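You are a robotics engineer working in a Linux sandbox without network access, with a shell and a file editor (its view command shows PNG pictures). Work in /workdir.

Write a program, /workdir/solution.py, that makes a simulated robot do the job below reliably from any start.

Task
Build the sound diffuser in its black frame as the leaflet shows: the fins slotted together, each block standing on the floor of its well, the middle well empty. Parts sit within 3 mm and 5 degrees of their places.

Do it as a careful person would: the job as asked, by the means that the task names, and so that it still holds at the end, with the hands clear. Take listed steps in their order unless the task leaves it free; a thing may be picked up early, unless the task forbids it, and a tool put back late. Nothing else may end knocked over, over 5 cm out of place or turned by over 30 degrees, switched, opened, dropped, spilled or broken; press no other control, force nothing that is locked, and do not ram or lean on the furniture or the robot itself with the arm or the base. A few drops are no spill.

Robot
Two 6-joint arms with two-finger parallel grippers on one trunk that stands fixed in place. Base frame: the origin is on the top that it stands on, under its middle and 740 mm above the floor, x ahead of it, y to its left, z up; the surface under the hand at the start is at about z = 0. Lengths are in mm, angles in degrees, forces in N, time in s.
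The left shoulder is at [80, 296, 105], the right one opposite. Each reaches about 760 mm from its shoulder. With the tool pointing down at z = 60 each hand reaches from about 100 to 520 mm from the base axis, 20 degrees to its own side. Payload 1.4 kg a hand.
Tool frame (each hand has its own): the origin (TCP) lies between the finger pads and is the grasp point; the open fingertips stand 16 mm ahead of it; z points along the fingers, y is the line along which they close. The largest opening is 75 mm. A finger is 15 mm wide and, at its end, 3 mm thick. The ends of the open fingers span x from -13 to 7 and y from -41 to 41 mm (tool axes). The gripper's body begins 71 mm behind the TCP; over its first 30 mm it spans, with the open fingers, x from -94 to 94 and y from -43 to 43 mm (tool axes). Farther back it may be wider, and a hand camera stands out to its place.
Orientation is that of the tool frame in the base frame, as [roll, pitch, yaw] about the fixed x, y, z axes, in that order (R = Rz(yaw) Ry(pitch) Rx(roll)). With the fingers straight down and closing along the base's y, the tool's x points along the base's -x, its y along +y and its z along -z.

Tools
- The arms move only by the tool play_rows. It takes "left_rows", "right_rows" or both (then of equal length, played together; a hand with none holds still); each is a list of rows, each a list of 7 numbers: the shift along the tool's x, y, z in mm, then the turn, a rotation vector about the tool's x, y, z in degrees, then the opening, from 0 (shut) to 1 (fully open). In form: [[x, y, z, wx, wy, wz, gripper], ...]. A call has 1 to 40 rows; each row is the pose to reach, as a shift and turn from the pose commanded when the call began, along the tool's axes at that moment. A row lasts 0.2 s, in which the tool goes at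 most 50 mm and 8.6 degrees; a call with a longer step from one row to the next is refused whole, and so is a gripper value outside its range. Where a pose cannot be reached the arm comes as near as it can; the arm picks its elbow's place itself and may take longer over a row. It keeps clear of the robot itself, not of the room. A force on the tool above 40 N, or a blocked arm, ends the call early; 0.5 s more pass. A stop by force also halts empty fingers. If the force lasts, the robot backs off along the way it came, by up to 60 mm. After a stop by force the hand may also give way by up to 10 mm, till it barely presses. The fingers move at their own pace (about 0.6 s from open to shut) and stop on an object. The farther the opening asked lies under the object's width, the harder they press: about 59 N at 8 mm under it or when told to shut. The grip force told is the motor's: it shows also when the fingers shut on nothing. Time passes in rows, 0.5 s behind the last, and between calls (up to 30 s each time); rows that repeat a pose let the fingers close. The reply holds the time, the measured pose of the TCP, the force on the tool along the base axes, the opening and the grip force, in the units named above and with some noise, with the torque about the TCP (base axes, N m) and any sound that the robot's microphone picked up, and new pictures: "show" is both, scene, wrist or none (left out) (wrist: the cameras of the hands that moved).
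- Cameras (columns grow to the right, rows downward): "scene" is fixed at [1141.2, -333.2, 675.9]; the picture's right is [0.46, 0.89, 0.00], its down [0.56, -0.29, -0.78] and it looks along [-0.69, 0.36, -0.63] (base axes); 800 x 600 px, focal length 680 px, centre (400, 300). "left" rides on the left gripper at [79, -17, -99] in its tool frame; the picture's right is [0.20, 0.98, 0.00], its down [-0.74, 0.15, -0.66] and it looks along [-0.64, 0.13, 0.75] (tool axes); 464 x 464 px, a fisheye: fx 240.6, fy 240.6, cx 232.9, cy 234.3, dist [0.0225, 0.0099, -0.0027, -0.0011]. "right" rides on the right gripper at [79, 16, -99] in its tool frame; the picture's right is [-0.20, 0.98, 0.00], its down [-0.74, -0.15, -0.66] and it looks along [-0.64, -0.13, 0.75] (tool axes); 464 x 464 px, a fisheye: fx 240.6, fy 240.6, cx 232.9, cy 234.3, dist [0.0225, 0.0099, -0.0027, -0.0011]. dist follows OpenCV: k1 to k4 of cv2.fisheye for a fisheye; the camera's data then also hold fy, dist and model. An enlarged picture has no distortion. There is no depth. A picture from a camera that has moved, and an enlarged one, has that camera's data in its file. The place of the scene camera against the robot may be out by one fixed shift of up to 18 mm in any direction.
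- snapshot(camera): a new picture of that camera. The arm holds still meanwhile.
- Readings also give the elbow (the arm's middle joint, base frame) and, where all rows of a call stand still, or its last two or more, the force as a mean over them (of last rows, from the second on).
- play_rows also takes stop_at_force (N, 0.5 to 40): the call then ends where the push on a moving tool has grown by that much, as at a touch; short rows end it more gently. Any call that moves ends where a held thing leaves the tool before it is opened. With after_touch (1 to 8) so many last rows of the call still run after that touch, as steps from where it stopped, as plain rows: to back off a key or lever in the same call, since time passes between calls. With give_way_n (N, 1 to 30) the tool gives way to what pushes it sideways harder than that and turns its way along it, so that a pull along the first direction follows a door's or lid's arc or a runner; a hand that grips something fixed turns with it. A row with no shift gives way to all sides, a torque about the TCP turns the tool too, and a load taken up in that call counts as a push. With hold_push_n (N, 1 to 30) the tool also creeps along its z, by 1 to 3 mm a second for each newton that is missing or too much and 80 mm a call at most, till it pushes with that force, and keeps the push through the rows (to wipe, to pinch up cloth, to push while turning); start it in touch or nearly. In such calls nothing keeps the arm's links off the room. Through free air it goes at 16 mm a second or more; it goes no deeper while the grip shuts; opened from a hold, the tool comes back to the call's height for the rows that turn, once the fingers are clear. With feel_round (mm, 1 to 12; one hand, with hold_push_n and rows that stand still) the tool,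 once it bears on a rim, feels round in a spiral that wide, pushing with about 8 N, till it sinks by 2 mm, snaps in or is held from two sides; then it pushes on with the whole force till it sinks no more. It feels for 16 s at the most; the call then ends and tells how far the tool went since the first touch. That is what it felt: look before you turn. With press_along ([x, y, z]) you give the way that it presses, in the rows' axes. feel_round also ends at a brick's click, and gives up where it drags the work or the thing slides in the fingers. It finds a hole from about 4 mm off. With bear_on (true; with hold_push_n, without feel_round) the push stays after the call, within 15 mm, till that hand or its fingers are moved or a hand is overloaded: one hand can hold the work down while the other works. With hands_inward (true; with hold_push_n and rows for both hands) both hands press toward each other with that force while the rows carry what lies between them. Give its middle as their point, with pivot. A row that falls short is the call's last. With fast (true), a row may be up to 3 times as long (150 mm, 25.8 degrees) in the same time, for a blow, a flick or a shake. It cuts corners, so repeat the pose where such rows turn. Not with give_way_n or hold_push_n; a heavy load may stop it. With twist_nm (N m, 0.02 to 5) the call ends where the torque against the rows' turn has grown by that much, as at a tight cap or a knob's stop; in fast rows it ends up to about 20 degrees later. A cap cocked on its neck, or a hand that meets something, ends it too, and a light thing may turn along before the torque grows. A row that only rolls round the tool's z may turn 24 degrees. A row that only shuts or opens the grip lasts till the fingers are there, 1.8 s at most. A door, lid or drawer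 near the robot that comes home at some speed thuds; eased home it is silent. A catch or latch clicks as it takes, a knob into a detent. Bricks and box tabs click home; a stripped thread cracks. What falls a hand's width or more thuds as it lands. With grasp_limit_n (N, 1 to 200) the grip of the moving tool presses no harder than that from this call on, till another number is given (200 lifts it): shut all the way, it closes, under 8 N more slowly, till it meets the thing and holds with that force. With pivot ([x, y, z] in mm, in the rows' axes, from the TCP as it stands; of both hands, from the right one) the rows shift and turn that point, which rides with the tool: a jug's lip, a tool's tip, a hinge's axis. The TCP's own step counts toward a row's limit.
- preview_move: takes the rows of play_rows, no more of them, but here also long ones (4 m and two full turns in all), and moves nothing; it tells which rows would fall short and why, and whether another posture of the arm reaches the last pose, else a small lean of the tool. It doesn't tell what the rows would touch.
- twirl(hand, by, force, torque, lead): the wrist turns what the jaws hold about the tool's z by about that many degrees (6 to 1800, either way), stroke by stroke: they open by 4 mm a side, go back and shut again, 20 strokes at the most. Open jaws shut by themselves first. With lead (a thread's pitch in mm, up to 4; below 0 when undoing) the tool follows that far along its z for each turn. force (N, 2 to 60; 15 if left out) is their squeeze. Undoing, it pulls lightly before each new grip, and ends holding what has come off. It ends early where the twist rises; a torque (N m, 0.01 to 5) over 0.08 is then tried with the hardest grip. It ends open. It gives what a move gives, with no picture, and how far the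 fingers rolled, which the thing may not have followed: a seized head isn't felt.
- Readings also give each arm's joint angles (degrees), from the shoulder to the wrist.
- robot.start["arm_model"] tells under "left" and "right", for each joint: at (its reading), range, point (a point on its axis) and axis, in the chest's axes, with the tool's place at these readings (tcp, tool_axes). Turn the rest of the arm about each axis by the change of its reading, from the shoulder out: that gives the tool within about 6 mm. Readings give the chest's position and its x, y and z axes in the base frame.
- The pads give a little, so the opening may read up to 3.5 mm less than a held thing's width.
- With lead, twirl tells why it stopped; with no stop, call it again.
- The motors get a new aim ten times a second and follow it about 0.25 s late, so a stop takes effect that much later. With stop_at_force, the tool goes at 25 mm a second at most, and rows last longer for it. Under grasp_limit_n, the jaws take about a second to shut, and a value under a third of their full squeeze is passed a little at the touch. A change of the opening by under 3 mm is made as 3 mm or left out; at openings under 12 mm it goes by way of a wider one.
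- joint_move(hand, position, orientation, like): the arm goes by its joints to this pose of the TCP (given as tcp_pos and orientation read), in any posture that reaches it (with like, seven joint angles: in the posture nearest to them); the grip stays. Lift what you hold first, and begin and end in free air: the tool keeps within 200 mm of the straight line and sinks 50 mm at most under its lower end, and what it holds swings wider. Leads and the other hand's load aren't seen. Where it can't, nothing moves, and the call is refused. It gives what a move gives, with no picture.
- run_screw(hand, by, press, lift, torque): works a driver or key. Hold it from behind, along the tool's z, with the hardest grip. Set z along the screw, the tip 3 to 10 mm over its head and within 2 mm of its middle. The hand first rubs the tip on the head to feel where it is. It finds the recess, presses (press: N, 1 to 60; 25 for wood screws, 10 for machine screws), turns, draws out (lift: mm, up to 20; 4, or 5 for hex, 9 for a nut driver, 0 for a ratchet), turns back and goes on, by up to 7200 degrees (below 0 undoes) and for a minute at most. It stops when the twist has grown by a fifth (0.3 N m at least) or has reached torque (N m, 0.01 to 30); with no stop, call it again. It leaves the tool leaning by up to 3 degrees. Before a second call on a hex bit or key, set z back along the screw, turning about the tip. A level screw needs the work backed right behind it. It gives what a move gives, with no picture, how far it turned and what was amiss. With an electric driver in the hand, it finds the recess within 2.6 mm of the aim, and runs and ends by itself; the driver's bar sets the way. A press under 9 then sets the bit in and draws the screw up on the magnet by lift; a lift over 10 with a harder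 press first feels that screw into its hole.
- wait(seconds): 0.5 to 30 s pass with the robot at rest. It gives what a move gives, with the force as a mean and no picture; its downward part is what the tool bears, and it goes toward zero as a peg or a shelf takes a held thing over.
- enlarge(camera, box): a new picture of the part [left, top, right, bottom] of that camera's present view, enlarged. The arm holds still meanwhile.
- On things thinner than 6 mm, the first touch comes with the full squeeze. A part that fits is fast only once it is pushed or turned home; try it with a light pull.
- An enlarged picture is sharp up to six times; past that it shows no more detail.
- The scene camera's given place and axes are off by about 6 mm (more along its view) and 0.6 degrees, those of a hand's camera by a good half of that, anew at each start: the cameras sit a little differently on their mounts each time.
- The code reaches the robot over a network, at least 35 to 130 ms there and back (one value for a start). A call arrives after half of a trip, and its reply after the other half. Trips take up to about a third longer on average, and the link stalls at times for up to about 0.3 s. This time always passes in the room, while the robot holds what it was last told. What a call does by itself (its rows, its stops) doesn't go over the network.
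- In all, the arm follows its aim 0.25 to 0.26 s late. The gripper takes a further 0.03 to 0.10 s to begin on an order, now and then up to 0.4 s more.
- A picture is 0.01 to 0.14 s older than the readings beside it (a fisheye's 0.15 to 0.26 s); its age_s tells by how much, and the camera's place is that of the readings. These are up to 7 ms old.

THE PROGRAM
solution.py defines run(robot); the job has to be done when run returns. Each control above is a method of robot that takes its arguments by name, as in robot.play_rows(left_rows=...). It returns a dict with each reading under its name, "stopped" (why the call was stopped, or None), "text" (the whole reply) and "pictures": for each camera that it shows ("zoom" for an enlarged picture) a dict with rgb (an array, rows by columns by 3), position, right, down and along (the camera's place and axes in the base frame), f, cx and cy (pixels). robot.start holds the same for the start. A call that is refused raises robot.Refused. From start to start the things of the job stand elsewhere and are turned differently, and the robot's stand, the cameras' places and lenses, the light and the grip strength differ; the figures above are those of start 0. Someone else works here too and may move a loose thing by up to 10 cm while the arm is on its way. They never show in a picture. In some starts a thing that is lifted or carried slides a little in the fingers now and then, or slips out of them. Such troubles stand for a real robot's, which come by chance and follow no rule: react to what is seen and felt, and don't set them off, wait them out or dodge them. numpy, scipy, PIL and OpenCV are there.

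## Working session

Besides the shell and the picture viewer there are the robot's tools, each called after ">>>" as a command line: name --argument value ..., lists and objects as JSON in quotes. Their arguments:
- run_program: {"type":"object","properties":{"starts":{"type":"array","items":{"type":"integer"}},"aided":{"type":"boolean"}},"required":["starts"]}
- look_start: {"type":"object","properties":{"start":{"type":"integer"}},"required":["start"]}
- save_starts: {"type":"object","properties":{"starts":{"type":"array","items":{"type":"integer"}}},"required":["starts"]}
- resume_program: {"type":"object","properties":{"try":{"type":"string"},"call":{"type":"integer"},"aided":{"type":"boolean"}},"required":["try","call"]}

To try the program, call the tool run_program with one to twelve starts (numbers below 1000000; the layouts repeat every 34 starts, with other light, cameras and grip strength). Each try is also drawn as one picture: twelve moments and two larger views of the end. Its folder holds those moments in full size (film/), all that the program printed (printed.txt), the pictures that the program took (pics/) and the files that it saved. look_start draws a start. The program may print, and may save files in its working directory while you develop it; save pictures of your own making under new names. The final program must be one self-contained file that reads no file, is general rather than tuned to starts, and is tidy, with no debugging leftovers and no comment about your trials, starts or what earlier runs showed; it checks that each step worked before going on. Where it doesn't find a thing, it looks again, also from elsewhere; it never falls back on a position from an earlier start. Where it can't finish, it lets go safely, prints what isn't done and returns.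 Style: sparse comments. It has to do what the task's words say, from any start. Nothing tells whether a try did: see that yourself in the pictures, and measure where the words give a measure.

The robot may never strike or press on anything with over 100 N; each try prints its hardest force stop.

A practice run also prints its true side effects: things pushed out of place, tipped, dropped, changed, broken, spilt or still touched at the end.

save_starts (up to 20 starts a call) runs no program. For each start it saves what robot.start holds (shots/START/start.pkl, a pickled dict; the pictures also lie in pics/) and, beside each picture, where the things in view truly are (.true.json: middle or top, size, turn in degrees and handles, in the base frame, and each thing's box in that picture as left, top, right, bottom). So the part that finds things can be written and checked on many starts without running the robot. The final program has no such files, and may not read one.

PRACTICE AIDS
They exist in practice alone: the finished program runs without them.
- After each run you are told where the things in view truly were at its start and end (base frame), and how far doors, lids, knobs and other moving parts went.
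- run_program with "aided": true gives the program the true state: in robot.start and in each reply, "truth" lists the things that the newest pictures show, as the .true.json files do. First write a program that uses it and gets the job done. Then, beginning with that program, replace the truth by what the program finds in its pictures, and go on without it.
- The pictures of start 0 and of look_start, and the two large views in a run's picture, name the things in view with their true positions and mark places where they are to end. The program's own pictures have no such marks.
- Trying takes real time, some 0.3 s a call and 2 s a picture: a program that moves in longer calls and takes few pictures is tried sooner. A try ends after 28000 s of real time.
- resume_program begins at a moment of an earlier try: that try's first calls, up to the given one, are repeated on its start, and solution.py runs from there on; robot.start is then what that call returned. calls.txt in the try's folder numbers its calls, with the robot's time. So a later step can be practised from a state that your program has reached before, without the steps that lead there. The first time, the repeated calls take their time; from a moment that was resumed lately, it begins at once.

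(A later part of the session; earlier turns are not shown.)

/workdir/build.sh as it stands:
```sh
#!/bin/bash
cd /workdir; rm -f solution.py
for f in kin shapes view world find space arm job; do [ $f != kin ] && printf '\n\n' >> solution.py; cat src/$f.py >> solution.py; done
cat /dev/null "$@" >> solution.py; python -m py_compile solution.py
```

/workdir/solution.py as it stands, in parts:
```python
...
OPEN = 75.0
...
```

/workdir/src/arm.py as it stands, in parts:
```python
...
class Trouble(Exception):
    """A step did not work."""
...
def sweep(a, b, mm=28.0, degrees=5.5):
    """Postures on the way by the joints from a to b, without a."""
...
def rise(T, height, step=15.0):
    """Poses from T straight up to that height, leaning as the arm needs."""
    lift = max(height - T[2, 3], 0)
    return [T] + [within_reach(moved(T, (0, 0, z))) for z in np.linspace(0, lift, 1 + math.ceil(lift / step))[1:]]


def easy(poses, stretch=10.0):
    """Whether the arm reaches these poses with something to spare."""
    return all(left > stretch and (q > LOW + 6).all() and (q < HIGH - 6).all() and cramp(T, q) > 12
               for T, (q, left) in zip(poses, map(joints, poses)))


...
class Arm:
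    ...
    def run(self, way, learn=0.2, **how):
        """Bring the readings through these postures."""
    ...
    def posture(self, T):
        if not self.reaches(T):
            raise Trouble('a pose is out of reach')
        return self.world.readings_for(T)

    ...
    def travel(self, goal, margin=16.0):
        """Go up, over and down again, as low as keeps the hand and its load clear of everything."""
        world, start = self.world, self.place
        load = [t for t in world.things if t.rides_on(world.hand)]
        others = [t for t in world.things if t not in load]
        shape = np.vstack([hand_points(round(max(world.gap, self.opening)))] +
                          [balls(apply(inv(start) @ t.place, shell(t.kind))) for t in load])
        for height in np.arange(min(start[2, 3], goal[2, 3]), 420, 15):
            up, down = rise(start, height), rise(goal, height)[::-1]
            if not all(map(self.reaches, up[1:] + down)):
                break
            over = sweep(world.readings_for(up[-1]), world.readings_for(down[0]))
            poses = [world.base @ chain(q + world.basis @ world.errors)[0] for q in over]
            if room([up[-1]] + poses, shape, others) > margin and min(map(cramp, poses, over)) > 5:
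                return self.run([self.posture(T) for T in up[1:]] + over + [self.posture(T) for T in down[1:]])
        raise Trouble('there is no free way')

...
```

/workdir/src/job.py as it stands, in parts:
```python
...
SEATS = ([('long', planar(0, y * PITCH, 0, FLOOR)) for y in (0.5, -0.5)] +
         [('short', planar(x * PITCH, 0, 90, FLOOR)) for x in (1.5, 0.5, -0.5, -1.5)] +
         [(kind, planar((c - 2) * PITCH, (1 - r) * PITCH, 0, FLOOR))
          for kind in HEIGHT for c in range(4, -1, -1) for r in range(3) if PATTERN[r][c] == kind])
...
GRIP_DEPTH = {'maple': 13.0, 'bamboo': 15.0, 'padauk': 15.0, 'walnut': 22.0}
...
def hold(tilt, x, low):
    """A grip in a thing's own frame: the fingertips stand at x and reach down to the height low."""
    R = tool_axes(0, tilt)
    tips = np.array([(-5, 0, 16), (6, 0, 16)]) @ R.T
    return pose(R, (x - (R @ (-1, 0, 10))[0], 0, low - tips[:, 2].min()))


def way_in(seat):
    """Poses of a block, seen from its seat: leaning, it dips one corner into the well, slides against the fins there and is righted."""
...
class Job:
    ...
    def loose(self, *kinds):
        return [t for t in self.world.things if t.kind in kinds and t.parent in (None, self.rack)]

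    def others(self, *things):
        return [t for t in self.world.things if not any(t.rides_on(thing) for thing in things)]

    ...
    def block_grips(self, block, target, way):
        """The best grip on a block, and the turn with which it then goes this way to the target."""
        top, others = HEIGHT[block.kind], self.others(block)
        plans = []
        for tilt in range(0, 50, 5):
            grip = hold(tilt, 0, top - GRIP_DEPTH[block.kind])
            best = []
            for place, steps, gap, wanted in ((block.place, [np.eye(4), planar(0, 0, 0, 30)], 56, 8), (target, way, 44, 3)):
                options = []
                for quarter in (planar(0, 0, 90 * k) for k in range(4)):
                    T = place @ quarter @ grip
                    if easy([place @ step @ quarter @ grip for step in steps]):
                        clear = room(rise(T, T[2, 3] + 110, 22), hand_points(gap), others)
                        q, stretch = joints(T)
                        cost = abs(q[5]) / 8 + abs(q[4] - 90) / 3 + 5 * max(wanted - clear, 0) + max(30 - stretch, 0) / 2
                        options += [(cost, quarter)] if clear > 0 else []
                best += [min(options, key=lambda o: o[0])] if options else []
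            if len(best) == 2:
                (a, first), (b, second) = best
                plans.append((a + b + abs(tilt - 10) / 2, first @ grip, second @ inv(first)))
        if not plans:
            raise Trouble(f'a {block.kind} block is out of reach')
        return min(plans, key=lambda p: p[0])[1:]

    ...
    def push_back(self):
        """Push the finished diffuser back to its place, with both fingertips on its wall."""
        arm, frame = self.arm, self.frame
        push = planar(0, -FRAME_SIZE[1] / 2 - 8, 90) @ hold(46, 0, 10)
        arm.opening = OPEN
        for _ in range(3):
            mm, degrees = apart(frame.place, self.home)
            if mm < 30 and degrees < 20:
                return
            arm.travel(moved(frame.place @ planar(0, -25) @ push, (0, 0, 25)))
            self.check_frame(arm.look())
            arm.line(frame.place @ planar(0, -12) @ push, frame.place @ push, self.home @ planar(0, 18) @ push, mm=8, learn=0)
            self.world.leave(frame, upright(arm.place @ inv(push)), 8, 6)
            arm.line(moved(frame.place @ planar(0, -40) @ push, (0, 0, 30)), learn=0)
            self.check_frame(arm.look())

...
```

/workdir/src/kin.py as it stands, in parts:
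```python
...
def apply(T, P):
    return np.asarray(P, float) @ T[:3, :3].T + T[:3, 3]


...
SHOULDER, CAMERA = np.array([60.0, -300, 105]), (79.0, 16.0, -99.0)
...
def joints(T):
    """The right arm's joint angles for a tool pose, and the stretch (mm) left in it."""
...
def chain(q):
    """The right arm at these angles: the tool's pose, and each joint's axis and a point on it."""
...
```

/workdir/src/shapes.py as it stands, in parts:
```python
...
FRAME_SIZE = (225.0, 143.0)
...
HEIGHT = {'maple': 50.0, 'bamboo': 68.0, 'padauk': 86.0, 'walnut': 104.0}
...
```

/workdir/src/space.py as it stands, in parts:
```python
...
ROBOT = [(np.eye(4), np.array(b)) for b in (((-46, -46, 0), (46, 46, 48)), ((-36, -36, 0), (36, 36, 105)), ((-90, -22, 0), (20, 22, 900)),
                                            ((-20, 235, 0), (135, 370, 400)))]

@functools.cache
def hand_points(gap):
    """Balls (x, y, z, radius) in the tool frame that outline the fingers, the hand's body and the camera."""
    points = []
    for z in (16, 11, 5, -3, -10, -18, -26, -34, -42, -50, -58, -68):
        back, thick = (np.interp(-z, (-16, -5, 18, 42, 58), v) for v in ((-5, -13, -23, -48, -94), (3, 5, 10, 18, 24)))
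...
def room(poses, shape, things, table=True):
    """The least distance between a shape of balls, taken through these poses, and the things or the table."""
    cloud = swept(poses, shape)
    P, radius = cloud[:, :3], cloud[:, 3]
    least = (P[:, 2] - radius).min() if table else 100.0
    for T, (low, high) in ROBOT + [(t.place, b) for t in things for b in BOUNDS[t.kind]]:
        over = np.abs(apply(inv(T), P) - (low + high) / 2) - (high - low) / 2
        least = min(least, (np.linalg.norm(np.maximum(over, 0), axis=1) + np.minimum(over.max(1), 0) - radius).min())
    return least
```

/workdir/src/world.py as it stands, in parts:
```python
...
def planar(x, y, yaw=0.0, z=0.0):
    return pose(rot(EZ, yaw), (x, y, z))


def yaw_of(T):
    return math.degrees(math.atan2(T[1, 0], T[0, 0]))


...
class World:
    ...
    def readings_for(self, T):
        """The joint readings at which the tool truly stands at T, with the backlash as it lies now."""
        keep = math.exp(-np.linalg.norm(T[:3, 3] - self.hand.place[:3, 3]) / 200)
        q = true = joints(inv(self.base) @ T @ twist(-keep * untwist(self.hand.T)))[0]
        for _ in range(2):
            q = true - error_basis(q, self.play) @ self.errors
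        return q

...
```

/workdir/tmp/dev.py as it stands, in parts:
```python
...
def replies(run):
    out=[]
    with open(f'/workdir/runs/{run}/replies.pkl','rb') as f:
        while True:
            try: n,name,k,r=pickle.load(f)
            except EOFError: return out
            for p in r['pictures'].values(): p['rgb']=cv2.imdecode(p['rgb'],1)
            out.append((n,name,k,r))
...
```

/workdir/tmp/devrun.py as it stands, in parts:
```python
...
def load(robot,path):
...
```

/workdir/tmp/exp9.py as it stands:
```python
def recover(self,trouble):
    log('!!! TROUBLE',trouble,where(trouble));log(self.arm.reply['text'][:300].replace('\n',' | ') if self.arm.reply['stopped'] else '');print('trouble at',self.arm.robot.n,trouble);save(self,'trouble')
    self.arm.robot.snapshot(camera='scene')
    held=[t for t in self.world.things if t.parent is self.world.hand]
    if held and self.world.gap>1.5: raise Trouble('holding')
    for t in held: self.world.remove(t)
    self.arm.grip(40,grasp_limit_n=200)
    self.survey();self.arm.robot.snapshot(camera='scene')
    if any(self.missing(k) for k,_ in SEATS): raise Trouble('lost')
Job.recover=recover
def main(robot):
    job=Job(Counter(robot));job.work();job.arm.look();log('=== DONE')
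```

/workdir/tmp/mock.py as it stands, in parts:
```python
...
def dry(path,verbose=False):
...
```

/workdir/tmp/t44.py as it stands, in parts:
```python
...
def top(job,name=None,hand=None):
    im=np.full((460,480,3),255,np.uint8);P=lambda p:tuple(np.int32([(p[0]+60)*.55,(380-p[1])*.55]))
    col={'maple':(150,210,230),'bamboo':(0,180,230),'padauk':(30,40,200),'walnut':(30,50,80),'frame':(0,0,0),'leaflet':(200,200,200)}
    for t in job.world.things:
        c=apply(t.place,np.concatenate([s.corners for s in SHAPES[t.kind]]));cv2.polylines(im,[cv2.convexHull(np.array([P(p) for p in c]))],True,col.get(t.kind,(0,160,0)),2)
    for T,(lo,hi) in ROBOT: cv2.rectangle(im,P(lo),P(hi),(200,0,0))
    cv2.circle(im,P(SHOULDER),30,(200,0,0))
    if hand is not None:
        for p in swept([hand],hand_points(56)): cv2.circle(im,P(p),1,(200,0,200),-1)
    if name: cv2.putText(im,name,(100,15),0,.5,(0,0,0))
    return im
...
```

```bash
cd /workdir && python - <<'E'
p='src/arm.py';s=open(p).read()
a=s.index("        for height in np.arange(min(start[2, 3]");b=s.index("        raise Trouble('there is no free way')")
s=s[:a]+'''        for least in (margin, 3):
            for height in np.arange(min(start[2, 3], goal[2, 3]), 420, 15):
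                up, down = rise(start, height), rise(goal, height)[::-1]
                if not all(map(self.reaches, up[1:] + down)):
                    break
                over = sweep(world.readings_for(up[-1]), world.readings_for(down[0]))
                poses = [world.base @ chain(q + world.basis @ world.errors)[0] for q in over]
                if room([up[-1]] + poses, shape, others) > least and min(map(cramp, poses, over)) > 5:
                    return self.run([self.posture(T) for T in up[1:]] + over + [self.posture(T) for T in down[1:]])
'''+s[b:]
open(p,'w').write(s)
E
(python tmp/mock.py runs/027_start{7,6,10,12,13}/state009.pkl & python tmp/mock.py runs/027_start{14,15,16,35}/state009.pkl runs/026_start{3,4}/state009.pkl; wait)
```

```text
027_start7/state009.pkl walnut [-82. -41.] Trouble('a pose is out of reach') dry:28 push_back:371 line:152 posture:145
027_start6/state009.pkl ok 283 639 cpu 22 (np.float64(16.07281460338069), np.float64(0.26246559999210006))
027_start10/state009.pkl bamboo [  0. -41.] Trouble('a bamboo block is out of reach') dry:26 fill:356 take_block:151 block_grips:146
027_start12/state009.pkl ok 267 621 cpu 11 (np.float64(17.070614470952307), np.float64(0.14082024984000835))
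027_start13/state009.pkl ok 271 613 cpu 11 (np.float64(16.237929846137714), np.float64(0.2733096079198013))
027_start14/state009.pkl ok 283 654 cpu 23 (np.float64(18.075736147311314), np.float64(0.011108705997596505))
027_start15/state009.pkl ok 287 645 cpu 22 (np.float64(15.327293312228829), np.float64(0.3123025076231594))
027_start16/state009.pkl walnut [-82. -41.] Trouble('a walnut block is out of reach') dry:26 fill:356 take_block:151 block_grips:146
027_start35/state009.pkl ok 275 624 cpu 11 (np.float64(15.94912241936344), np.float64(0.26272646607746536))
026_start3/state009.pkl ok 275 625 cpu 17 (np.float64(17.03474104947273), np.float64(0.14740952463630946))
026_start4/state009.pkl ok 271 610 cpu 11 (np.float64(15.418216344703879), np.float64(0.3179340460374913))
```

```bash
cd /workdir && cat > tmp/t45.py <<'E'
exec(open('/workdir/tmp/mock.py').read().split("if __name__")[0])
for p,kind,seat in (('027_start16/state009.pkl','walnut',SEATS[-1][1]),('027_start10/state009.pkl','bamboo',planar(0,-41,0,18))):
    job=dry(p);b=min(job.loose(kind),key=lambda b: math.dist(b.place[:2, 3], (60, -300)));print(b.place[:2,3],yaw_of(b.place))
    for tilt in range(0,60,5):
        grip=hold(tilt,0,HEIGHT[kind]-GRIP_DEPTH[kind]);o=[]
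        for place,steps,gap in ((b.place,[np.eye(4),planar(0,0,0,30)],56),(job.frame.place@seat,way_in(seat),44)):
            o.append([(k,round(room(rise(place@planar(0,0,90*k)@grip,(place@grip)[2,3]+110,22),hand_points(gap),job.others(b)))) for k in range(4) if easy([place@s@planar(0,0,90*k)@grip for s in steps])])
        print(tilt,o)
E
python tmp/t45.py
```

```text
027_start16/state009.pkl walnut [-82. -41.] Trouble('a walnut block is out of reach') dry:26 fill:356 take_block:151 block_grips:146
[385.19 189.8 ] 15.273804158667128
0 [[], []]
5 [[], [(0, 9)]]
10 [[], [(0, 10), (1, 10)]]
15 [[], [(0, 12), (1, 12)]]
20 [[], [(0, 13), (1, 13)]]
25 [[], [(0, 14), (1, 14)]]
30 [[], [(0, 14), (1, 15)]]
35 [[], [(0, 14), (1, 16)]]
40 [[], [(0, 14), (1, 16)]]
45 [[], [(0, 14), (1, 16)]]
50 [[(0, 46)], [(0, 14), (1, 16)]]
55 [[(0, 46), (1, 17)], [(0, 14), (1, 16)]]
027_start10/state009.pkl bamboo [  0. -41.] Trouble('a bamboo block is out of reach') dry:26 fill:356 take_block:151 block_grips:146
[74.06 14.89] 28.33051704602939
0 [[(0, -32), (1, -10)], [(1, 3), (3, 3)]]
5 [[(0, -27), (1, -7)], [(0, 17), (1, 3), (3, 3)]]
10 [[(0, -23), (1, -5)], [(0, 18), (1, 3), (3, 3)]]
15 [[(0, -21), (1, -3)], [(0, 18), (1, 3)]]
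20 [[(0, -19), (1, -6)], [(0, 19), (1, 3)]]
25 [[(0, -25), (1, -4)], [(0, 19), (1, 3)]]
30 [[(0, -40), (1, -5)], [(0, 19), (1, 3)]]
35 [[(0, -48), (1, -4)], [(0, 19), (1, 3)]]
40 [[(0, -41), (1, -5)], [(0, 19), (1, 3)]]
45 [[(0, -34), (1, 0)], [(0, 19), (1, 3)]]
50 [[(0, -30), (1, 5)], [(0, 18), (1, 3)]]
55 [[(0, -30), (1, 5)], [(0, 17), (1, 3)]]
```

```bash
cd /workdir && ls runs/026_start4/film; python - <<'E'
import cv2
a=cv2.imread('/workdir/runs/026_start4/film.png');print(a.shape)
h=a.shape[0];cv2.imwrite('/tmp/a.png',a[int(h*.58):])
E
```

```text
00_0s.png
01_27s.png
02_57s.png
03_82s.png
04_104s.png
05_132s.png
06_156s.png
07_198s.png
08_237s.png
09_298s.png
10_349s.png
11_407s.png
(1000, 1280, 3)
```

View /tmp/a.png

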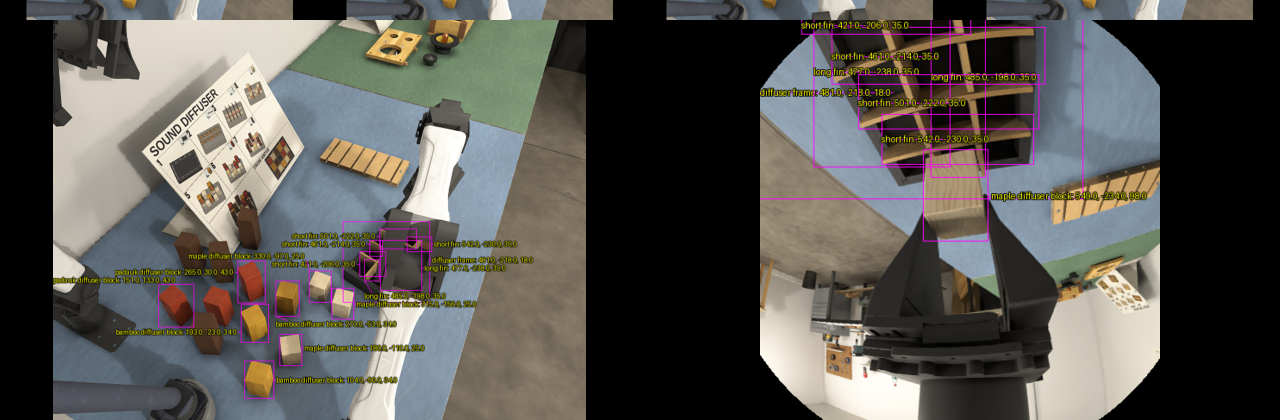

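```bash
cd /workdir && python - <<'E'
p='src/space.py';s=open(p).read()
a=s.index("ROBOT = ");b=s.index("\n\n\n@functools.cache\ndef hand_points")
s=s[:a]+"LEFT_ARM = np.eye(4), np.array([(-20, 235, 0), (135, 370, 400)])"+s[b:]
s=s.replace('''    least = (P[:, 2] - radius).min() if table else 100.0
    for T, (low, high) in ROBOT + [(t.place''','''    least = (np.hypot(P[:, 0], P[:, 1]) - np.interp(P[:, 2], (45, 52, 95, 110), (46, 32, 32, 16)) - radius).min()
    least = min(least, (P[:, 2] - radius).min() if table else 100.0)
    for T, (low, high) in [LEFT_ARM] + [(t.place''')
s=s.replace("and the things or the table.","and the things, the trunk or the table.")
open(p,'w').write(s)
p='src/job.py';s=open(p).read()
s=s.replace("for tilt in range(0, 50, 5):\n            grip = hold(tilt, 0, top","for tilt in range(0, 75, 5):\n            grip = hold(tilt, 0, top")
open(p,'w').write(s)
E
sed -i 's/    for T,(lo,hi) in ROBOT: /    for T,(lo,hi) in [LEFT_ARM]: /' tmp/t44.py
python - <<'E'
exec(open('/workdir/tmp/dev.py').read())
for home in (planar(526,-20,9),planar(545,-10,15),planar(545,-10,-24),planar(480,-100,-24)):
  for tilt in (30,46,55):
    T=home@planar(0,18)@planar(0, -FRAME_SIZE[1] / 2 - 8, 90) @ hold(tilt, 0, 10);print(home[:2,3],tilt,joints(T),apply(T,CAMERA)[2].round())
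E
(python tmp/mock.py runs/027_start{10,6}/state009.pkl & python tmp/mock.py runs/027_start{16,13}/state009.pkl; wait)
```

```text
[526. -20.] 30 (array([ 19.26,  63.5 ,  30.29,  80.34,  60.53, -78.19]), 5.359436075585791) 73.0
[526. -20.] 46 (array([ 14.12,  59.35,  42.89,  72.48,  44.24, -82.64]), 16.57621353386287) 37.0
[526. -20.] 55 (array([ 11.54,  59.64,  46.17,  70.56,  35.08, -85.57]), 20.505643730519353) 16.0
[545. -10.] 30 (array([ 19.44,  72.77,  13.76,  90.91,  60.1 , -84.88]), -30.131285294766712) 73.0
[545. -10.] 46 (array([ 14.59,  74.88,  13.76,  91.78,  44.  , -90.59]), -26.64150162322528) 37.0
[545. -10.] 55 (array([ 12.19,  76.78,  13.76,  93.46,  35.1 , -94.89]), -27.517383058862947) 16.0
[545. -10.] 30 (array([ 23.09,  42.78,  69.58,  44.72,  70.1 , -38.83]), 60.00591071161199) 73.0
[545. -10.] 46 (array([ 19.05,  33.85,  91.11,  19.78,  58.29, -36.63]), 113.15509179971906) 37.0
[545. -10.] 55 (array([ 16.83,  31.43, 100.91,   4.62,  51.7 , -33.57]), 142.13653442025998) 16.0
[ 480. -100.] 30 (array([ 14.57,  23.25, 100.22,  36.73,  66.99, -47.36]), 140.02721269691938) 73.0
[ 480. -100.] 46 (array([  8.83,  17.92, 114.01,  18.76,  52.81, -47.11]), 185.1416484956037) 37.0
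[ 480. -100.] 55 (array([  5.68,  16.86, 121.08,   6.8 ,  44.63, -45.19]), 210.16422086629382) 16.0
027_start16/state009.pkl ok 275 632 cpu 16 (np.float64(15.402344047216967), np.float64(0.32519399590935605))
027_start13/state009.pkl ok 271 613 cpu 12 (np.float64(16.237929846137714), np.float64(0.2733096079198013))
027_start10/state009.pkl ok 285 665 cpu 22 (np.float64(17.140205905457826), np.float64(0.12992943421984507))
027_start6/state009.pkl ok 283 639 cpu 19 (np.float64(16.07281460338069), np.float64(0.26246559999210006))
```

```bash
cd /workdir && python - <<'E'
p='src/job.py';s=open(p).read()
s=s.replace('''        arm.opening = OPEN
        for _ in range(3):
''','''        goals = [self.home @ planar(0, 16, -turn) @ push for turn in range(0, 22, 3)]
        goal = next((T for T in goals if easy([T], 25)), goals[-1])
        arm.opening = OPEN
        for _ in range(3):
''').replace("frame.place @ push, self.home @ planar(0, 18) @ push, mm=8","frame.place @ push, goal, mm=8").replace("if mm < 30 and degrees < 20:","if mm < 35 and degrees < 24:")
open(p,'w').write(s)
E
python tmp/mock.py runs/027_start7/state009.pkl; ./build.sh tmp/devrun.py tmp/exp9.py; cat > tmp/smoke.py <<'E'
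"""replay the first recorded replies through solution.py to catch name errors"""
import sys,os,pickle,cv2
os.makedirs('/tmp/smoke',exist_ok=True);os.chdir('/tmp/smoke')
R=[]
with open('/workdir/runs/027_start7/replies.pkl','rb') as f:
    while True:
        try: n,name,k,r=pickle.load(f)
        except EOFError: break
        for p in r['pictures'].values(): p['rgb']=cv2.imdecode(p['rgb'],1)
        R.append(r)
class Robot:
    Refused=type('Refused',(Exception,),{});start=R[0];i=0
    def __getattr__(s,name):
        def call(**k):
            s.i+=1
            if s.i>=len(R): print('smoke ok');sys.exit()
            return R[s.i]
        return call
g={};exec(compile(open('/workdir/solution.py').read(),'solution.py','exec'),g);g['run'](Robot())
E
python tmp/smoke.py
```

```text
027_start7/state009.pkl ok 283 641 cpu 14 (np.float64(13.99168743402673), np.float64(3.274246168632223))
smoke ok
```

```bash
cd /workdir && wc -l src/*.py tmp/devrun.py tmp/exp9.py && cat build.sh
```

```text
  189 src/arm.py
   63 src/find.py
  389 src/job.py
   86 src/kin.py
   86 src/shapes.py
   54 src/space.py
  230 src/view.py
  216 src/world.py
  103 tmp/devrun.py
   12 tmp/exp9.py
 1428 total
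#!/bin/bash
cd /workdir; rm -f solution.py
for f in kin shapes view world find space arm job; do [ $f != kin ] && printf '\n\n' >> solution.py; cat src/$f.py >> solution.py; done
cat /dev/null "$@" >> solution.py; python -m py_compile solution.py
```

```bash
cd /workdir && cat src/job.py
```

```text
PATTERN = [['padauk', 'maple', 'walnut', 'bamboo', 'padauk'],
           ['bamboo', 'walnut', None, 'padauk', 'maple'],
           ['walnut', 'maple', 'bamboo', 'maple', 'walnut']]
SEATS = ([('long', planar(0, y * PITCH, 0, FLOOR)) for y in (0.5, -0.5)] +
         [('short', planar(x * PITCH, 0, 90, FLOOR)) for x in (1.5, 0.5, -0.5, -1.5)] +
         [(kind, planar((c - 2) * PITCH, (1 - r) * PITCH, 0, FLOOR))
          for kind in HEIGHT for c in range(4, -1, -1) for r in range(3) if PATTERN[r][c] == kind])
LOOKOUTS = [pose(tool_axes(heading, tilt) @ rot(EX, swing), p) for p, heading, tilt, swing in (
    ((330, -190, 270), -65, -20, -28), ((305, -38, 325), -57, -21, -28), ((520, -90, 250), -60, -15, -42))]
# Seen from the rack: where the frame is out of the hand's way, and where a fin is stood for a new grip.
ASIDE, STAND = planar(-280, -200, -12), planar(-275, -325, -8)
GRIP_DEPTH = {'maple': 13.0, 'bamboo': 15.0, 'padauk': 15.0, 'walnut': 22.0}
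NUDGED = ((8, 8, 0), (0, 0, 8))


def upright(T, z=0.0):
    return planar(*T[:2, 3], yaw_of(T), z)


def hold(tilt, x, low):
    """A grip in a thing's own frame: the fingertips stand at x and reach down to the height low."""
    R = tool_axes(0, tilt)
    tips = np.array([(-5, 0, 16), (6, 0, 16)]) @ R.T
    return pose(R, (x - (R @ (-1, 0, 10))[0], 0, low - tips[:, 2].min()))


def way_in(seat):
    """Poses of a block, seen from its seat: leaning, it dips one corner into the well, slides against the fins there and is righted."""
    inner = np.abs(seat[:2, 3]) < (1.5 * PITCH, 0.5 * PITCH)
    side = np.r_[np.where(inner, -1, -np.sign(seat[:2, 3])), 0]
    dip = 29 if inner.any() else 26
    return [moved(turned(np.eye(4), np.cross(EZ, side * np.r_[inner, 0]), lean, side * BLOCK / 2), side * forward + z * EZ)
            for forward, z, lean in ((-2, 44, 5), (-2, dip, 5), (4, dip, 5), (4, 22, 1), (1, 12, 0), (0, -8, 0))]


class Job:
    def __init__(self, robot):
        start = robot.start
        reading, pic = read_pose(start), start['pictures']['right']
        self.world = World(reading, inv(reading) @ View(pic).T)
        self.world.observe(self.world.view(pic), self.world.hand)
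        self.arm = Arm(robot, self.world)
        self.frame = self.rack = self.home = None

    def loose(self, *kinds):
        return [t for t in self.world.things if t.kind in kinds and t.parent in (None, self.rack)]

    def others(self, *things):
        return [t for t in self.world.things if not any(t.rides_on(thing) for thing in things)]

    def missing(self, kind):
        return sum(k == kind for k, _ in SEATS) - sum(t.kind == kind for t in self.world.things)

    def try_out(self, view, kind, T, mm, degrees, least):
        """Add a thing to the world if the picture bears it out."""
        thing = self.world.add(kind, T, None, (mm, mm, 0), (0, 0, degrees))
        if self.world.locate(view, thing, least, True):
            return thing
        self.world.remove(thing)

    def discover(self, view):
        world, like = self.world, likeness(view)
        hidden = covered(view, world.bodies([]))
        if self.frame is None:
            for _, x, y, yaw in spot(view, like['black'], hidden, (*FRAME_SIZE, RIM), 9, (300, 750, -380, 200))[:3]:
                self.frame = self.frame or self.try_out(view, 'frame', planar(x, y, (yaw + 90) % 180 - 90), 20, 5, 0.3)
        if self.rack is None:
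            for _, x, y, yaw in spot(view, like['fin'], hidden, (110, 215, 30), 9, (600, 900, -300, 200))[:1]:
                self.rack = world.add('rack', planar(x, y, (yaw + 90) % 180 - 90), None, (10, 10, 0), (0, 0, 5))
                for y in RACK_SLOTS:
                    world.add('short', planar(0, y, 0, RACK_FLOOR), self.rack, (1, 0.3, 0), 0)
                world.locate(view, self.rack, 0.2)
        if not self.loose('leaflet'):
            score, T = spot_leaflet(view, like['paper'])
            if score > 0.55:
                world.add('leaflet', T, None, 0, 0)
        for kind, height in HEIGHT.items():
            if self.missing(kind):
                for score, x, y, yaw in spot(view, like[kind], hidden, (BLOCK, BLOCK, height), 3.5, (50, 700, -380, 300)):
                    if score > 0.52 and self.missing(kind) and room([planar(x, y, 0, 20)], np.zeros((1, 4)), world.things) > 12:
                        self.try_out(view, kind, planar(x, y, yaw), 5, 8, 0.47)

    def sort_fins(self, view):
        """Tell the long fins in the rack from the short ones by their overhang."""
        like = likeness(view)['fin']
        overhang = [(x, 0, z) for x in (-95, -88, -81, -74) for z in (12, 20, 28)]
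        for fin in sorted(self.loose('long', 'short'), key=lambda f: -lookup(view, like, apply(f.place, overhang)).mean())[:2]:
            fin.kind = 'long'

    def survey(self):
        self.arm.lift(max(200 - self.arm.place[2, 3], 20))
        self.arm.anchor()
        for block in self.loose(*HEIGHT):
            self.world.remove(block)
        for goal in LOOKOUTS:
            self.arm.travel(goal)
            view = self.arm.look()
            self.world.observe(view, self.world.hand)
            for thing in self.loose('frame', 'rack', *HEIGHT):
                self.world.observe(view, thing, 0.3, NUDGED if thing is self.frame else None)
            self.discover(view)
        if self.home is None:
            self.sort_fins(view)
            self.world.observe(view, self.rack)
            self.home = self.frame.place

    def attach(self, thing):
        """Note that the fingers have squared and centred a thing between them."""
        T = inv(self.arm.place) @ thing.place
        k = np.abs(T[1, :2]).argmax()
        T = turned(T, np.cross(T[:3, k] * np.sign(T[1, k]), EY), math.degrees(1), (0, 0, 10))
        T = moved(T, (0, -T[1, 3], 0))
        across = np.eye(3)[k]
        self.world.put(thing, T, self.world.hand, 1.5 - 1.1 * across, 0.7)

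    def check_held(self, view, thing):
        across = np.rint(np.abs(thing.T[1, :3]))
        if not self.world.observe(view, thing, 0.25, (5 * (1 - across), 8 * across), 0.12):
            raise Trouble(f'a {thing.kind} part is not seen in the fingers')

    def carry(self, thing, T):
        """The pose of the hand at which the held thing stands at T."""
        return T @ inv(thing.T)

    def block_grips(self, block, target, way):
        """The best grip on a block, and the turn with which it then goes this way to the target."""
        top, others = HEIGHT[block.kind], self.others(block)
        plans = []
        for tilt in range(0, 75, 5):
            grip = hold(tilt, 0, top - GRIP_DEPTH[block.kind])
            best = []
            for place, steps, gap, wanted in ((block.place, [np.eye(4), planar(0, 0, 0, 30)], 56, 8), (target, way, 44, 3)):
                options = []
                for quarter in (planar(0, 0, 90 * k) for k in range(4)):
                    T = place @ quarter @ grip
                    if easy([place @ step @ quarter @ grip for step in steps]):
                        clear = room(rise(T, T[2, 3] + 110, 22), hand_points(gap), others)
                        q, stretch = joints(T)
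                        cost = abs(q[5]) / 8 + abs(q[4] - 90) / 3 + 5 * max(wanted - clear, 0) + max(30 - stretch, 0) / 2
                        options += [(cost, quarter)] if clear > 0 else []
                best += [min(options, key=lambda o: o[0])] if options else []
            if len(best) == 2:
                (a, first), (b, second) = best
                plans.append((a + b + abs(tilt - 10) / 2, first @ grip, second @ inv(first)))
        if not plans:
            raise Trouble(f'a {block.kind} block is out of reach')
        return min(plans, key=lambda p: p[0])[1:]

    def take_block(self, block, target, way):
        arm = self.arm
        grip, turn = self.block_grips(block, target, way)
        arm.opening = 58
        arm.travel(within_reach(moved(block.place @ grip, (0, 0, 40))))
        if not self.world.observe(arm.look(), block, 0.45, NUDGED):
            raise Trouble(f'a {block.kind} block is not where it was')
        arm.line(moved(block.place @ grip, (0, 0, 22)), block.place @ grip, mm=8)
        if not 30 < arm.grip(0) < 39:
            raise Trouble(f'the fingers missed a {block.kind} block')
        self.attach(block)
        arm.lift(25)
        return turn

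    def fin_ways(self, fin):
        """Poses of the hand: a skew pinch on the corner of a fin, where that has drawn it into reach, and the grip that lifts it."""
        half = LENGTH[fin.kind] / 2
        grip = hold(54, 17 - half, 13)
        pull = next((d for d in range(0, 120, 3) if easy([fin.place @ planar(-d, 0) @ grip], 5)), None)
        if pull == 0:
            return [fin.place @ grip]

        def pinch(R, depth, down):
            return fin.place @ pose(R, (depth - half, 0, FIN_HEIGHT - down) - 16 * R[:, 2])

        for depth, skew, tilt in itertools.product((10, 8, 6), range(0, 19, 2), range(61, 54, -1)):
            # With this roll the fingertip's edge lies flat on the fin, which then does not jam in its groove.
            roll = skew / math.tan(math.radians(tilt)) + min(skew, 2)
            first = pinch(rot(EX, roll) @ tool_axes(skew, tilt), depth, 7.5)
            if pull and apply(first, CAMERA)[2] > 21.5 and easy([first], 3):
                return [first, pinch(tool_axes(0, 54), depth - pull - 3, 11), fin.place @ planar(-pull, 0) @ grip]
        raise Trouble('a fin is out of reach')

    def work_space(self):
        """Balls that fill the room which the frame and the hand need till all fins are in."""
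        poses = []
        for fin in self.loose(*LENGTH):
            poses += [moved(T, (-back, 0, 0)) for T in self.fin_ways(fin) for back in (0, 22)]
            poses += [self.rack.place @ STAND @ hold(54, x - LENGTH[fin.kind] / 2, 13) for x in (5, 35, 65)]
        way = [self.frame.place] + between(self.frame.place, self.rack.place @ ASIDE, 25, 6)
        cloud = np.vstack([swept(poses, hand_points(24)), swept(way, balls(shell('frame'))),
                           swept([self.rack.place @ STAND], balls(shell('long')) + (0, 0, 0, 20))])
        return cloud[cloud[:, 2] - cloud[:, 3] < HEIGHT['walnut'] + 15]

    def make_room(self):
        cloud = self.work_space()
        for block in self.loose(*HEIGHT):
            if room([np.eye(4)], cloud, [block], False) < 8:
                self.set_aside(block, cloud)

    def set_aside(self, block, cloud):
        arm, others, body = self.arm, self.others(block), balls(shell(block.kind))
        spots = [planar(x, y, math.degrees(math.atan2(y - SHOULDER[1], x - SHOULDER[0])))
                 for x in range(150, 700, 15) for y in np.arange((self.rack.place @ STAND)[1, 3], 150, 15) if 200 < math.dist((x, y), SHOULDER[:2]) < 570]

        def merit(T):
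            free = min(room([T], body, others, False), room([np.eye(4)], cloud, [Thing(block.kind, T)], False) + 20)
            return min(free, 45) - abs(math.dist(T[:2, 3], SHOULDER[:2]) - 300) / 40

        target = max(spots, key=merit)
        target = target @ self.take_block(block, target, [np.eye(4), planar(0, 0, 0, 25)])
        arm.travel(self.carry(block, moved(target, (0, 0, 25))))
        self.check_held(arm.look(), block)
        arm.line(self.carry(block, moved(target, (0, 0, -2))), mm=6)
        arm.grip(52)
        self.world.leave(block, upright(block.place), 1.5, 2)
        arm.lift(35)

    def move_frame(self):
        """The hand needs the frame's place to get at the rack, so the frame is drawn aside by its wall."""
        arm, frame, aside = self.arm, self.frame, self.rack.place @ ASIDE
        grips = [planar(0, 6 - FRAME_SIZE[1] / 2) @ hold(tilt, 0, FLOOR + 5) for tilt in range(10, 46, 5)]
        grip = next(g for g in grips if easy([moved(T @ g, (0, 0, z)) for T in (frame.place, aside) for z in (0, 50)]))
        arm.opening = 32
        arm.travel(moved(frame.place @ grip, (0, 0, 45)))
        self.check_frame(arm.look())
        arm.line(moved(frame.place @ grip, (0, 0, 22)), frame.place @ grip, mm=8)
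        if not 7 < arm.grip(0) < 15:
            raise Trouble("the fingers missed the frame's wall")
        held = inv(arm.place) @ frame.place
        arm.line(moved(aside, (-4, -9, 0)) @ inv(held), mm=8, learn=0)
        self.world.leave(frame, upright(arm.place @ held), 4, 4)
        arm.grip(28)
        arm.lift(60)
        self.check_frame(arm.look())

    def check_frame(self, view):
        self.world.loosen(self.frame, (0.4, 0.4, 0), (0, 0, 0.2))
        if not self.world.observe(view, self.frame, 0.35, NUDGED):
            raise Trouble('the frame is not where it was')

    def take_fin(self, fin):
        arm, world = self.arm, self.world
        arm.opening = 24
        arm.travel(moved(self.fin_ways(fin)[0], (-22, 0, 22)))
        view = arm.look()
        world.observe(view, self.rack)
        if not world.observe(view, fin):
            raise Trouble('a fin is not where it was')
        first, *draw = self.fin_ways(fin)
        arm.line(moved(first, (-12, 0, 4)), first, mm=5, learn=0)
        arm.settle(first)
        if draw:
            if not 1.5 < arm.grip(0) < 10:
                raise Trouble('the fingers missed a fin')
            start = arm.place
            arm.line(draw[0], mm=5, learn=0)
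            world.put(fin, fin.T @ planar((arm.place - start)[:3, 3] @ fin.place[:3, 0], 0, 0, -2), self.rack, (2, 0.5, 2), (1, 2, 0.5))
            arm.grip(13)
            arm.line(fin.place @ hold(54, 17 - LENGTH[fin.kind] / 2, 15), mm=4, learn=0)
        if not 1.5 < arm.grip(0) < 6:
            raise Trouble('the fingers missed a fin')
        self.attach(fin)
        self.world.loosen(fin, (1.5, 0, 2), (0, 2, 0))
        arm.line(moved(arm.place, (-20, 0, 50)), learn=0)

    def regrip(self, fin, seat):
        """Stand the fin on the table and slide the fingers, barely open, to its middle."""
        arm, stand = self.arm, self.rack.place @ STAND
        grips = [hold(tilt, 0, FIN_HEIGHT - 14) for tilt in range(10, 46, 2)]
        grip = next(g for g in grips if easy([moved(T @ g, (0, 0, z)) for T in (stand, self.frame.place @ seat) for z in (0, 55)]))
        arm.travel(self.carry(fin, moved(stand, (0, 0, 30))))
        self.check_held(arm.look(), fin)
        arm.line(self.carry(fin, moved(stand, (0, 0, -1))), mm=5)
        arm.grip(13)
        self.world.leave(fin, upright(fin.place), 2, 1)
        arm.line(moved(fin.place @ grip, (-15, 0, -6)), fin.place @ grip, mm=6)
        if not 1.5 < arm.grip(0) < 6:
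            raise Trouble('the fingers lost a fin')
        self.attach(fin)
        self.world.loosen(fin, (3, 0, 0), (0, 0.7, 0))
        arm.lift(30)

    def off_seat(self, thing, seat):
        """The pose of a thing as seen from its seat."""
        return inv(self.frame.place @ seat) @ thing.place

    def watch(self, thing):
        view = self.arm.look()
        self.check_frame(view)
        self.check_held(view, thing)

    def seat_fin(self, fin, seat):
        """Dip the near end into its groove, draw it against the groove's back, level the fin and push it down."""
        arm, half = self.arm, LENGTH[fin.kind] / 2
        lean, clear, dip, back = (3, 24, 12, 2) if fin.kind == 'long' else (6, 41, 19, 1.2)

        def at(x, z, pitch):
            return self.carry(fin, self.frame.place @ seat @ pose(rot(EY, -pitch), (x, 0, z)))

        arm.travel(at(back, clear + 16, lean), 10)
        for _ in range(4):
            self.watch(fin)
            arm.line(at(back, clear + 4, lean), at(back, dip, lean), mm=4, learn=0)
            self.watch(fin)
            arm.line(at(-5, dip, lean), at(-4, 9, 0), at(0, -9, 0), mm=2.5, learn=0)
            self.watch(fin)
            if max(apply(self.off_seat(fin, seat), [(-half, 0, 0), (half, 0, 0)])[:, 2]) < 4:
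                break
            arm.line(moved(arm.place, (0, 0, 20)), at(back, clear + 16, lean), mm=8)
        else:
            raise Trouble('a fin does not go in')
        arm.line(at(0, 0, 0), learn=0)
        arm.grip(16)
        self.world.put(fin, seat, self.frame, (0.3, 0.2, 0.3), (0.5, 0.2, 0.1))
        arm.lift(40)

    def seat_block(self, block, seat, turn):
        arm, way = self.arm, way_in(seat)
        beside = [HEIGHT[t.kind] for t in self.world.things
                  if t.parent is self.frame and t.kind in HEIGHT and math.dist(t.T[:2, 3], seat[:2, 3]) < 1.2 * PITCH]

        def at(step):
            return self.carry(block, self.frame.place @ seat @ step @ turn)

        above = planar(0, 0, 0, max(beside + [44]) + 12)
        arm.travel(within_reach(at(above)), 10)
        for _ in range(4):
            self.watch(block)
            arm.line(within_reach(at(moved(above, (0, 0, -6)))), at(way[0]), mm=6, learn=0)
            self.watch(block)
            arm.line(*map(at, way[1:]), mm=2.5, learn=0)
            self.watch(block)
            if self.off_seat(block, seat)[2, 3] < 3:
                break
            arm.line(moved(arm.place, (0, 0, 20)), within_reach(at(above)), mm=8)
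        else:
            raise Trouble(f'a {block.kind} block does not go in')
        arm.line(at(np.eye(4)), learn=0)
        arm.grip(46)
        self.world.put(block, seat, self.frame, (0.3, 0.3, 0.3), 0.4)
        arm.lift(40)

    def fill(self, kind, seat):
        if not self.loose(kind):
            raise Trouble(f'no {kind} part is to be seen')
        if kind in LENGTH:
            self.make_room()
            mm, degrees = apart(self.frame.place, self.rack.place @ ASIDE)
            if mm > 22 or degrees > 7:
                self.move_frame()
            fin = min(self.loose(kind), key=lambda f: f.place[1, 3])
            self.take_fin(fin)
            self.regrip(fin, seat)
            self.seat_fin(fin, seat)
        else:
            block = min(self.loose(kind), key=lambda b: math.dist(b.place[:2, 3], (60, -300)))
            self.seat_block(block, seat, self.take_block(block, self.frame.place @ seat, way_in(seat)))

    def push_back(self):
        """Push the finished diffuser back to its place, with both fingertips on its wall."""
        arm, frame = self.arm, self.frame
        push = planar(0, -FRAME_SIZE[1] / 2 - 8, 90) @ hold(46, 0, 10)
        goals = [self.home @ planar(0, 16, -turn) @ push for turn in range(0, 22, 3)]
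        goal = next((T for T in goals if easy([T], 25)), goals[-1])
        arm.opening = OPEN
        for _ in range(3):
            mm, degrees = apart(frame.place, self.home)
            if mm < 35 and degrees < 24:
                return
            arm.travel(moved(frame.place @ planar(0, -25) @ push, (0, 0, 25)))
            self.check_frame(arm.look())
            arm.line(frame.place @ planar(0, -12) @ push, frame.place @ push, goal, mm=8, learn=0)
            self.world.leave(frame, upright(arm.place @ inv(push)), 8, 6)
            arm.line(moved(frame.place @ planar(0, -40) @ push, (0, 0, 30)), learn=0)
            self.check_frame(arm.look())

    def work(self):
        park_left(self.arm.robot)
        self.survey()
        for kind, seat in SEATS:
            for attempt in range(3):
                try:
                    self.fill(kind, seat)
                    break
                except Trouble as trouble:
                    self.recover(trouble)
            else:
                raise Trouble('gave up')
        self.push_back()
        self.arm.travel(LOOKOUTS[0])
```

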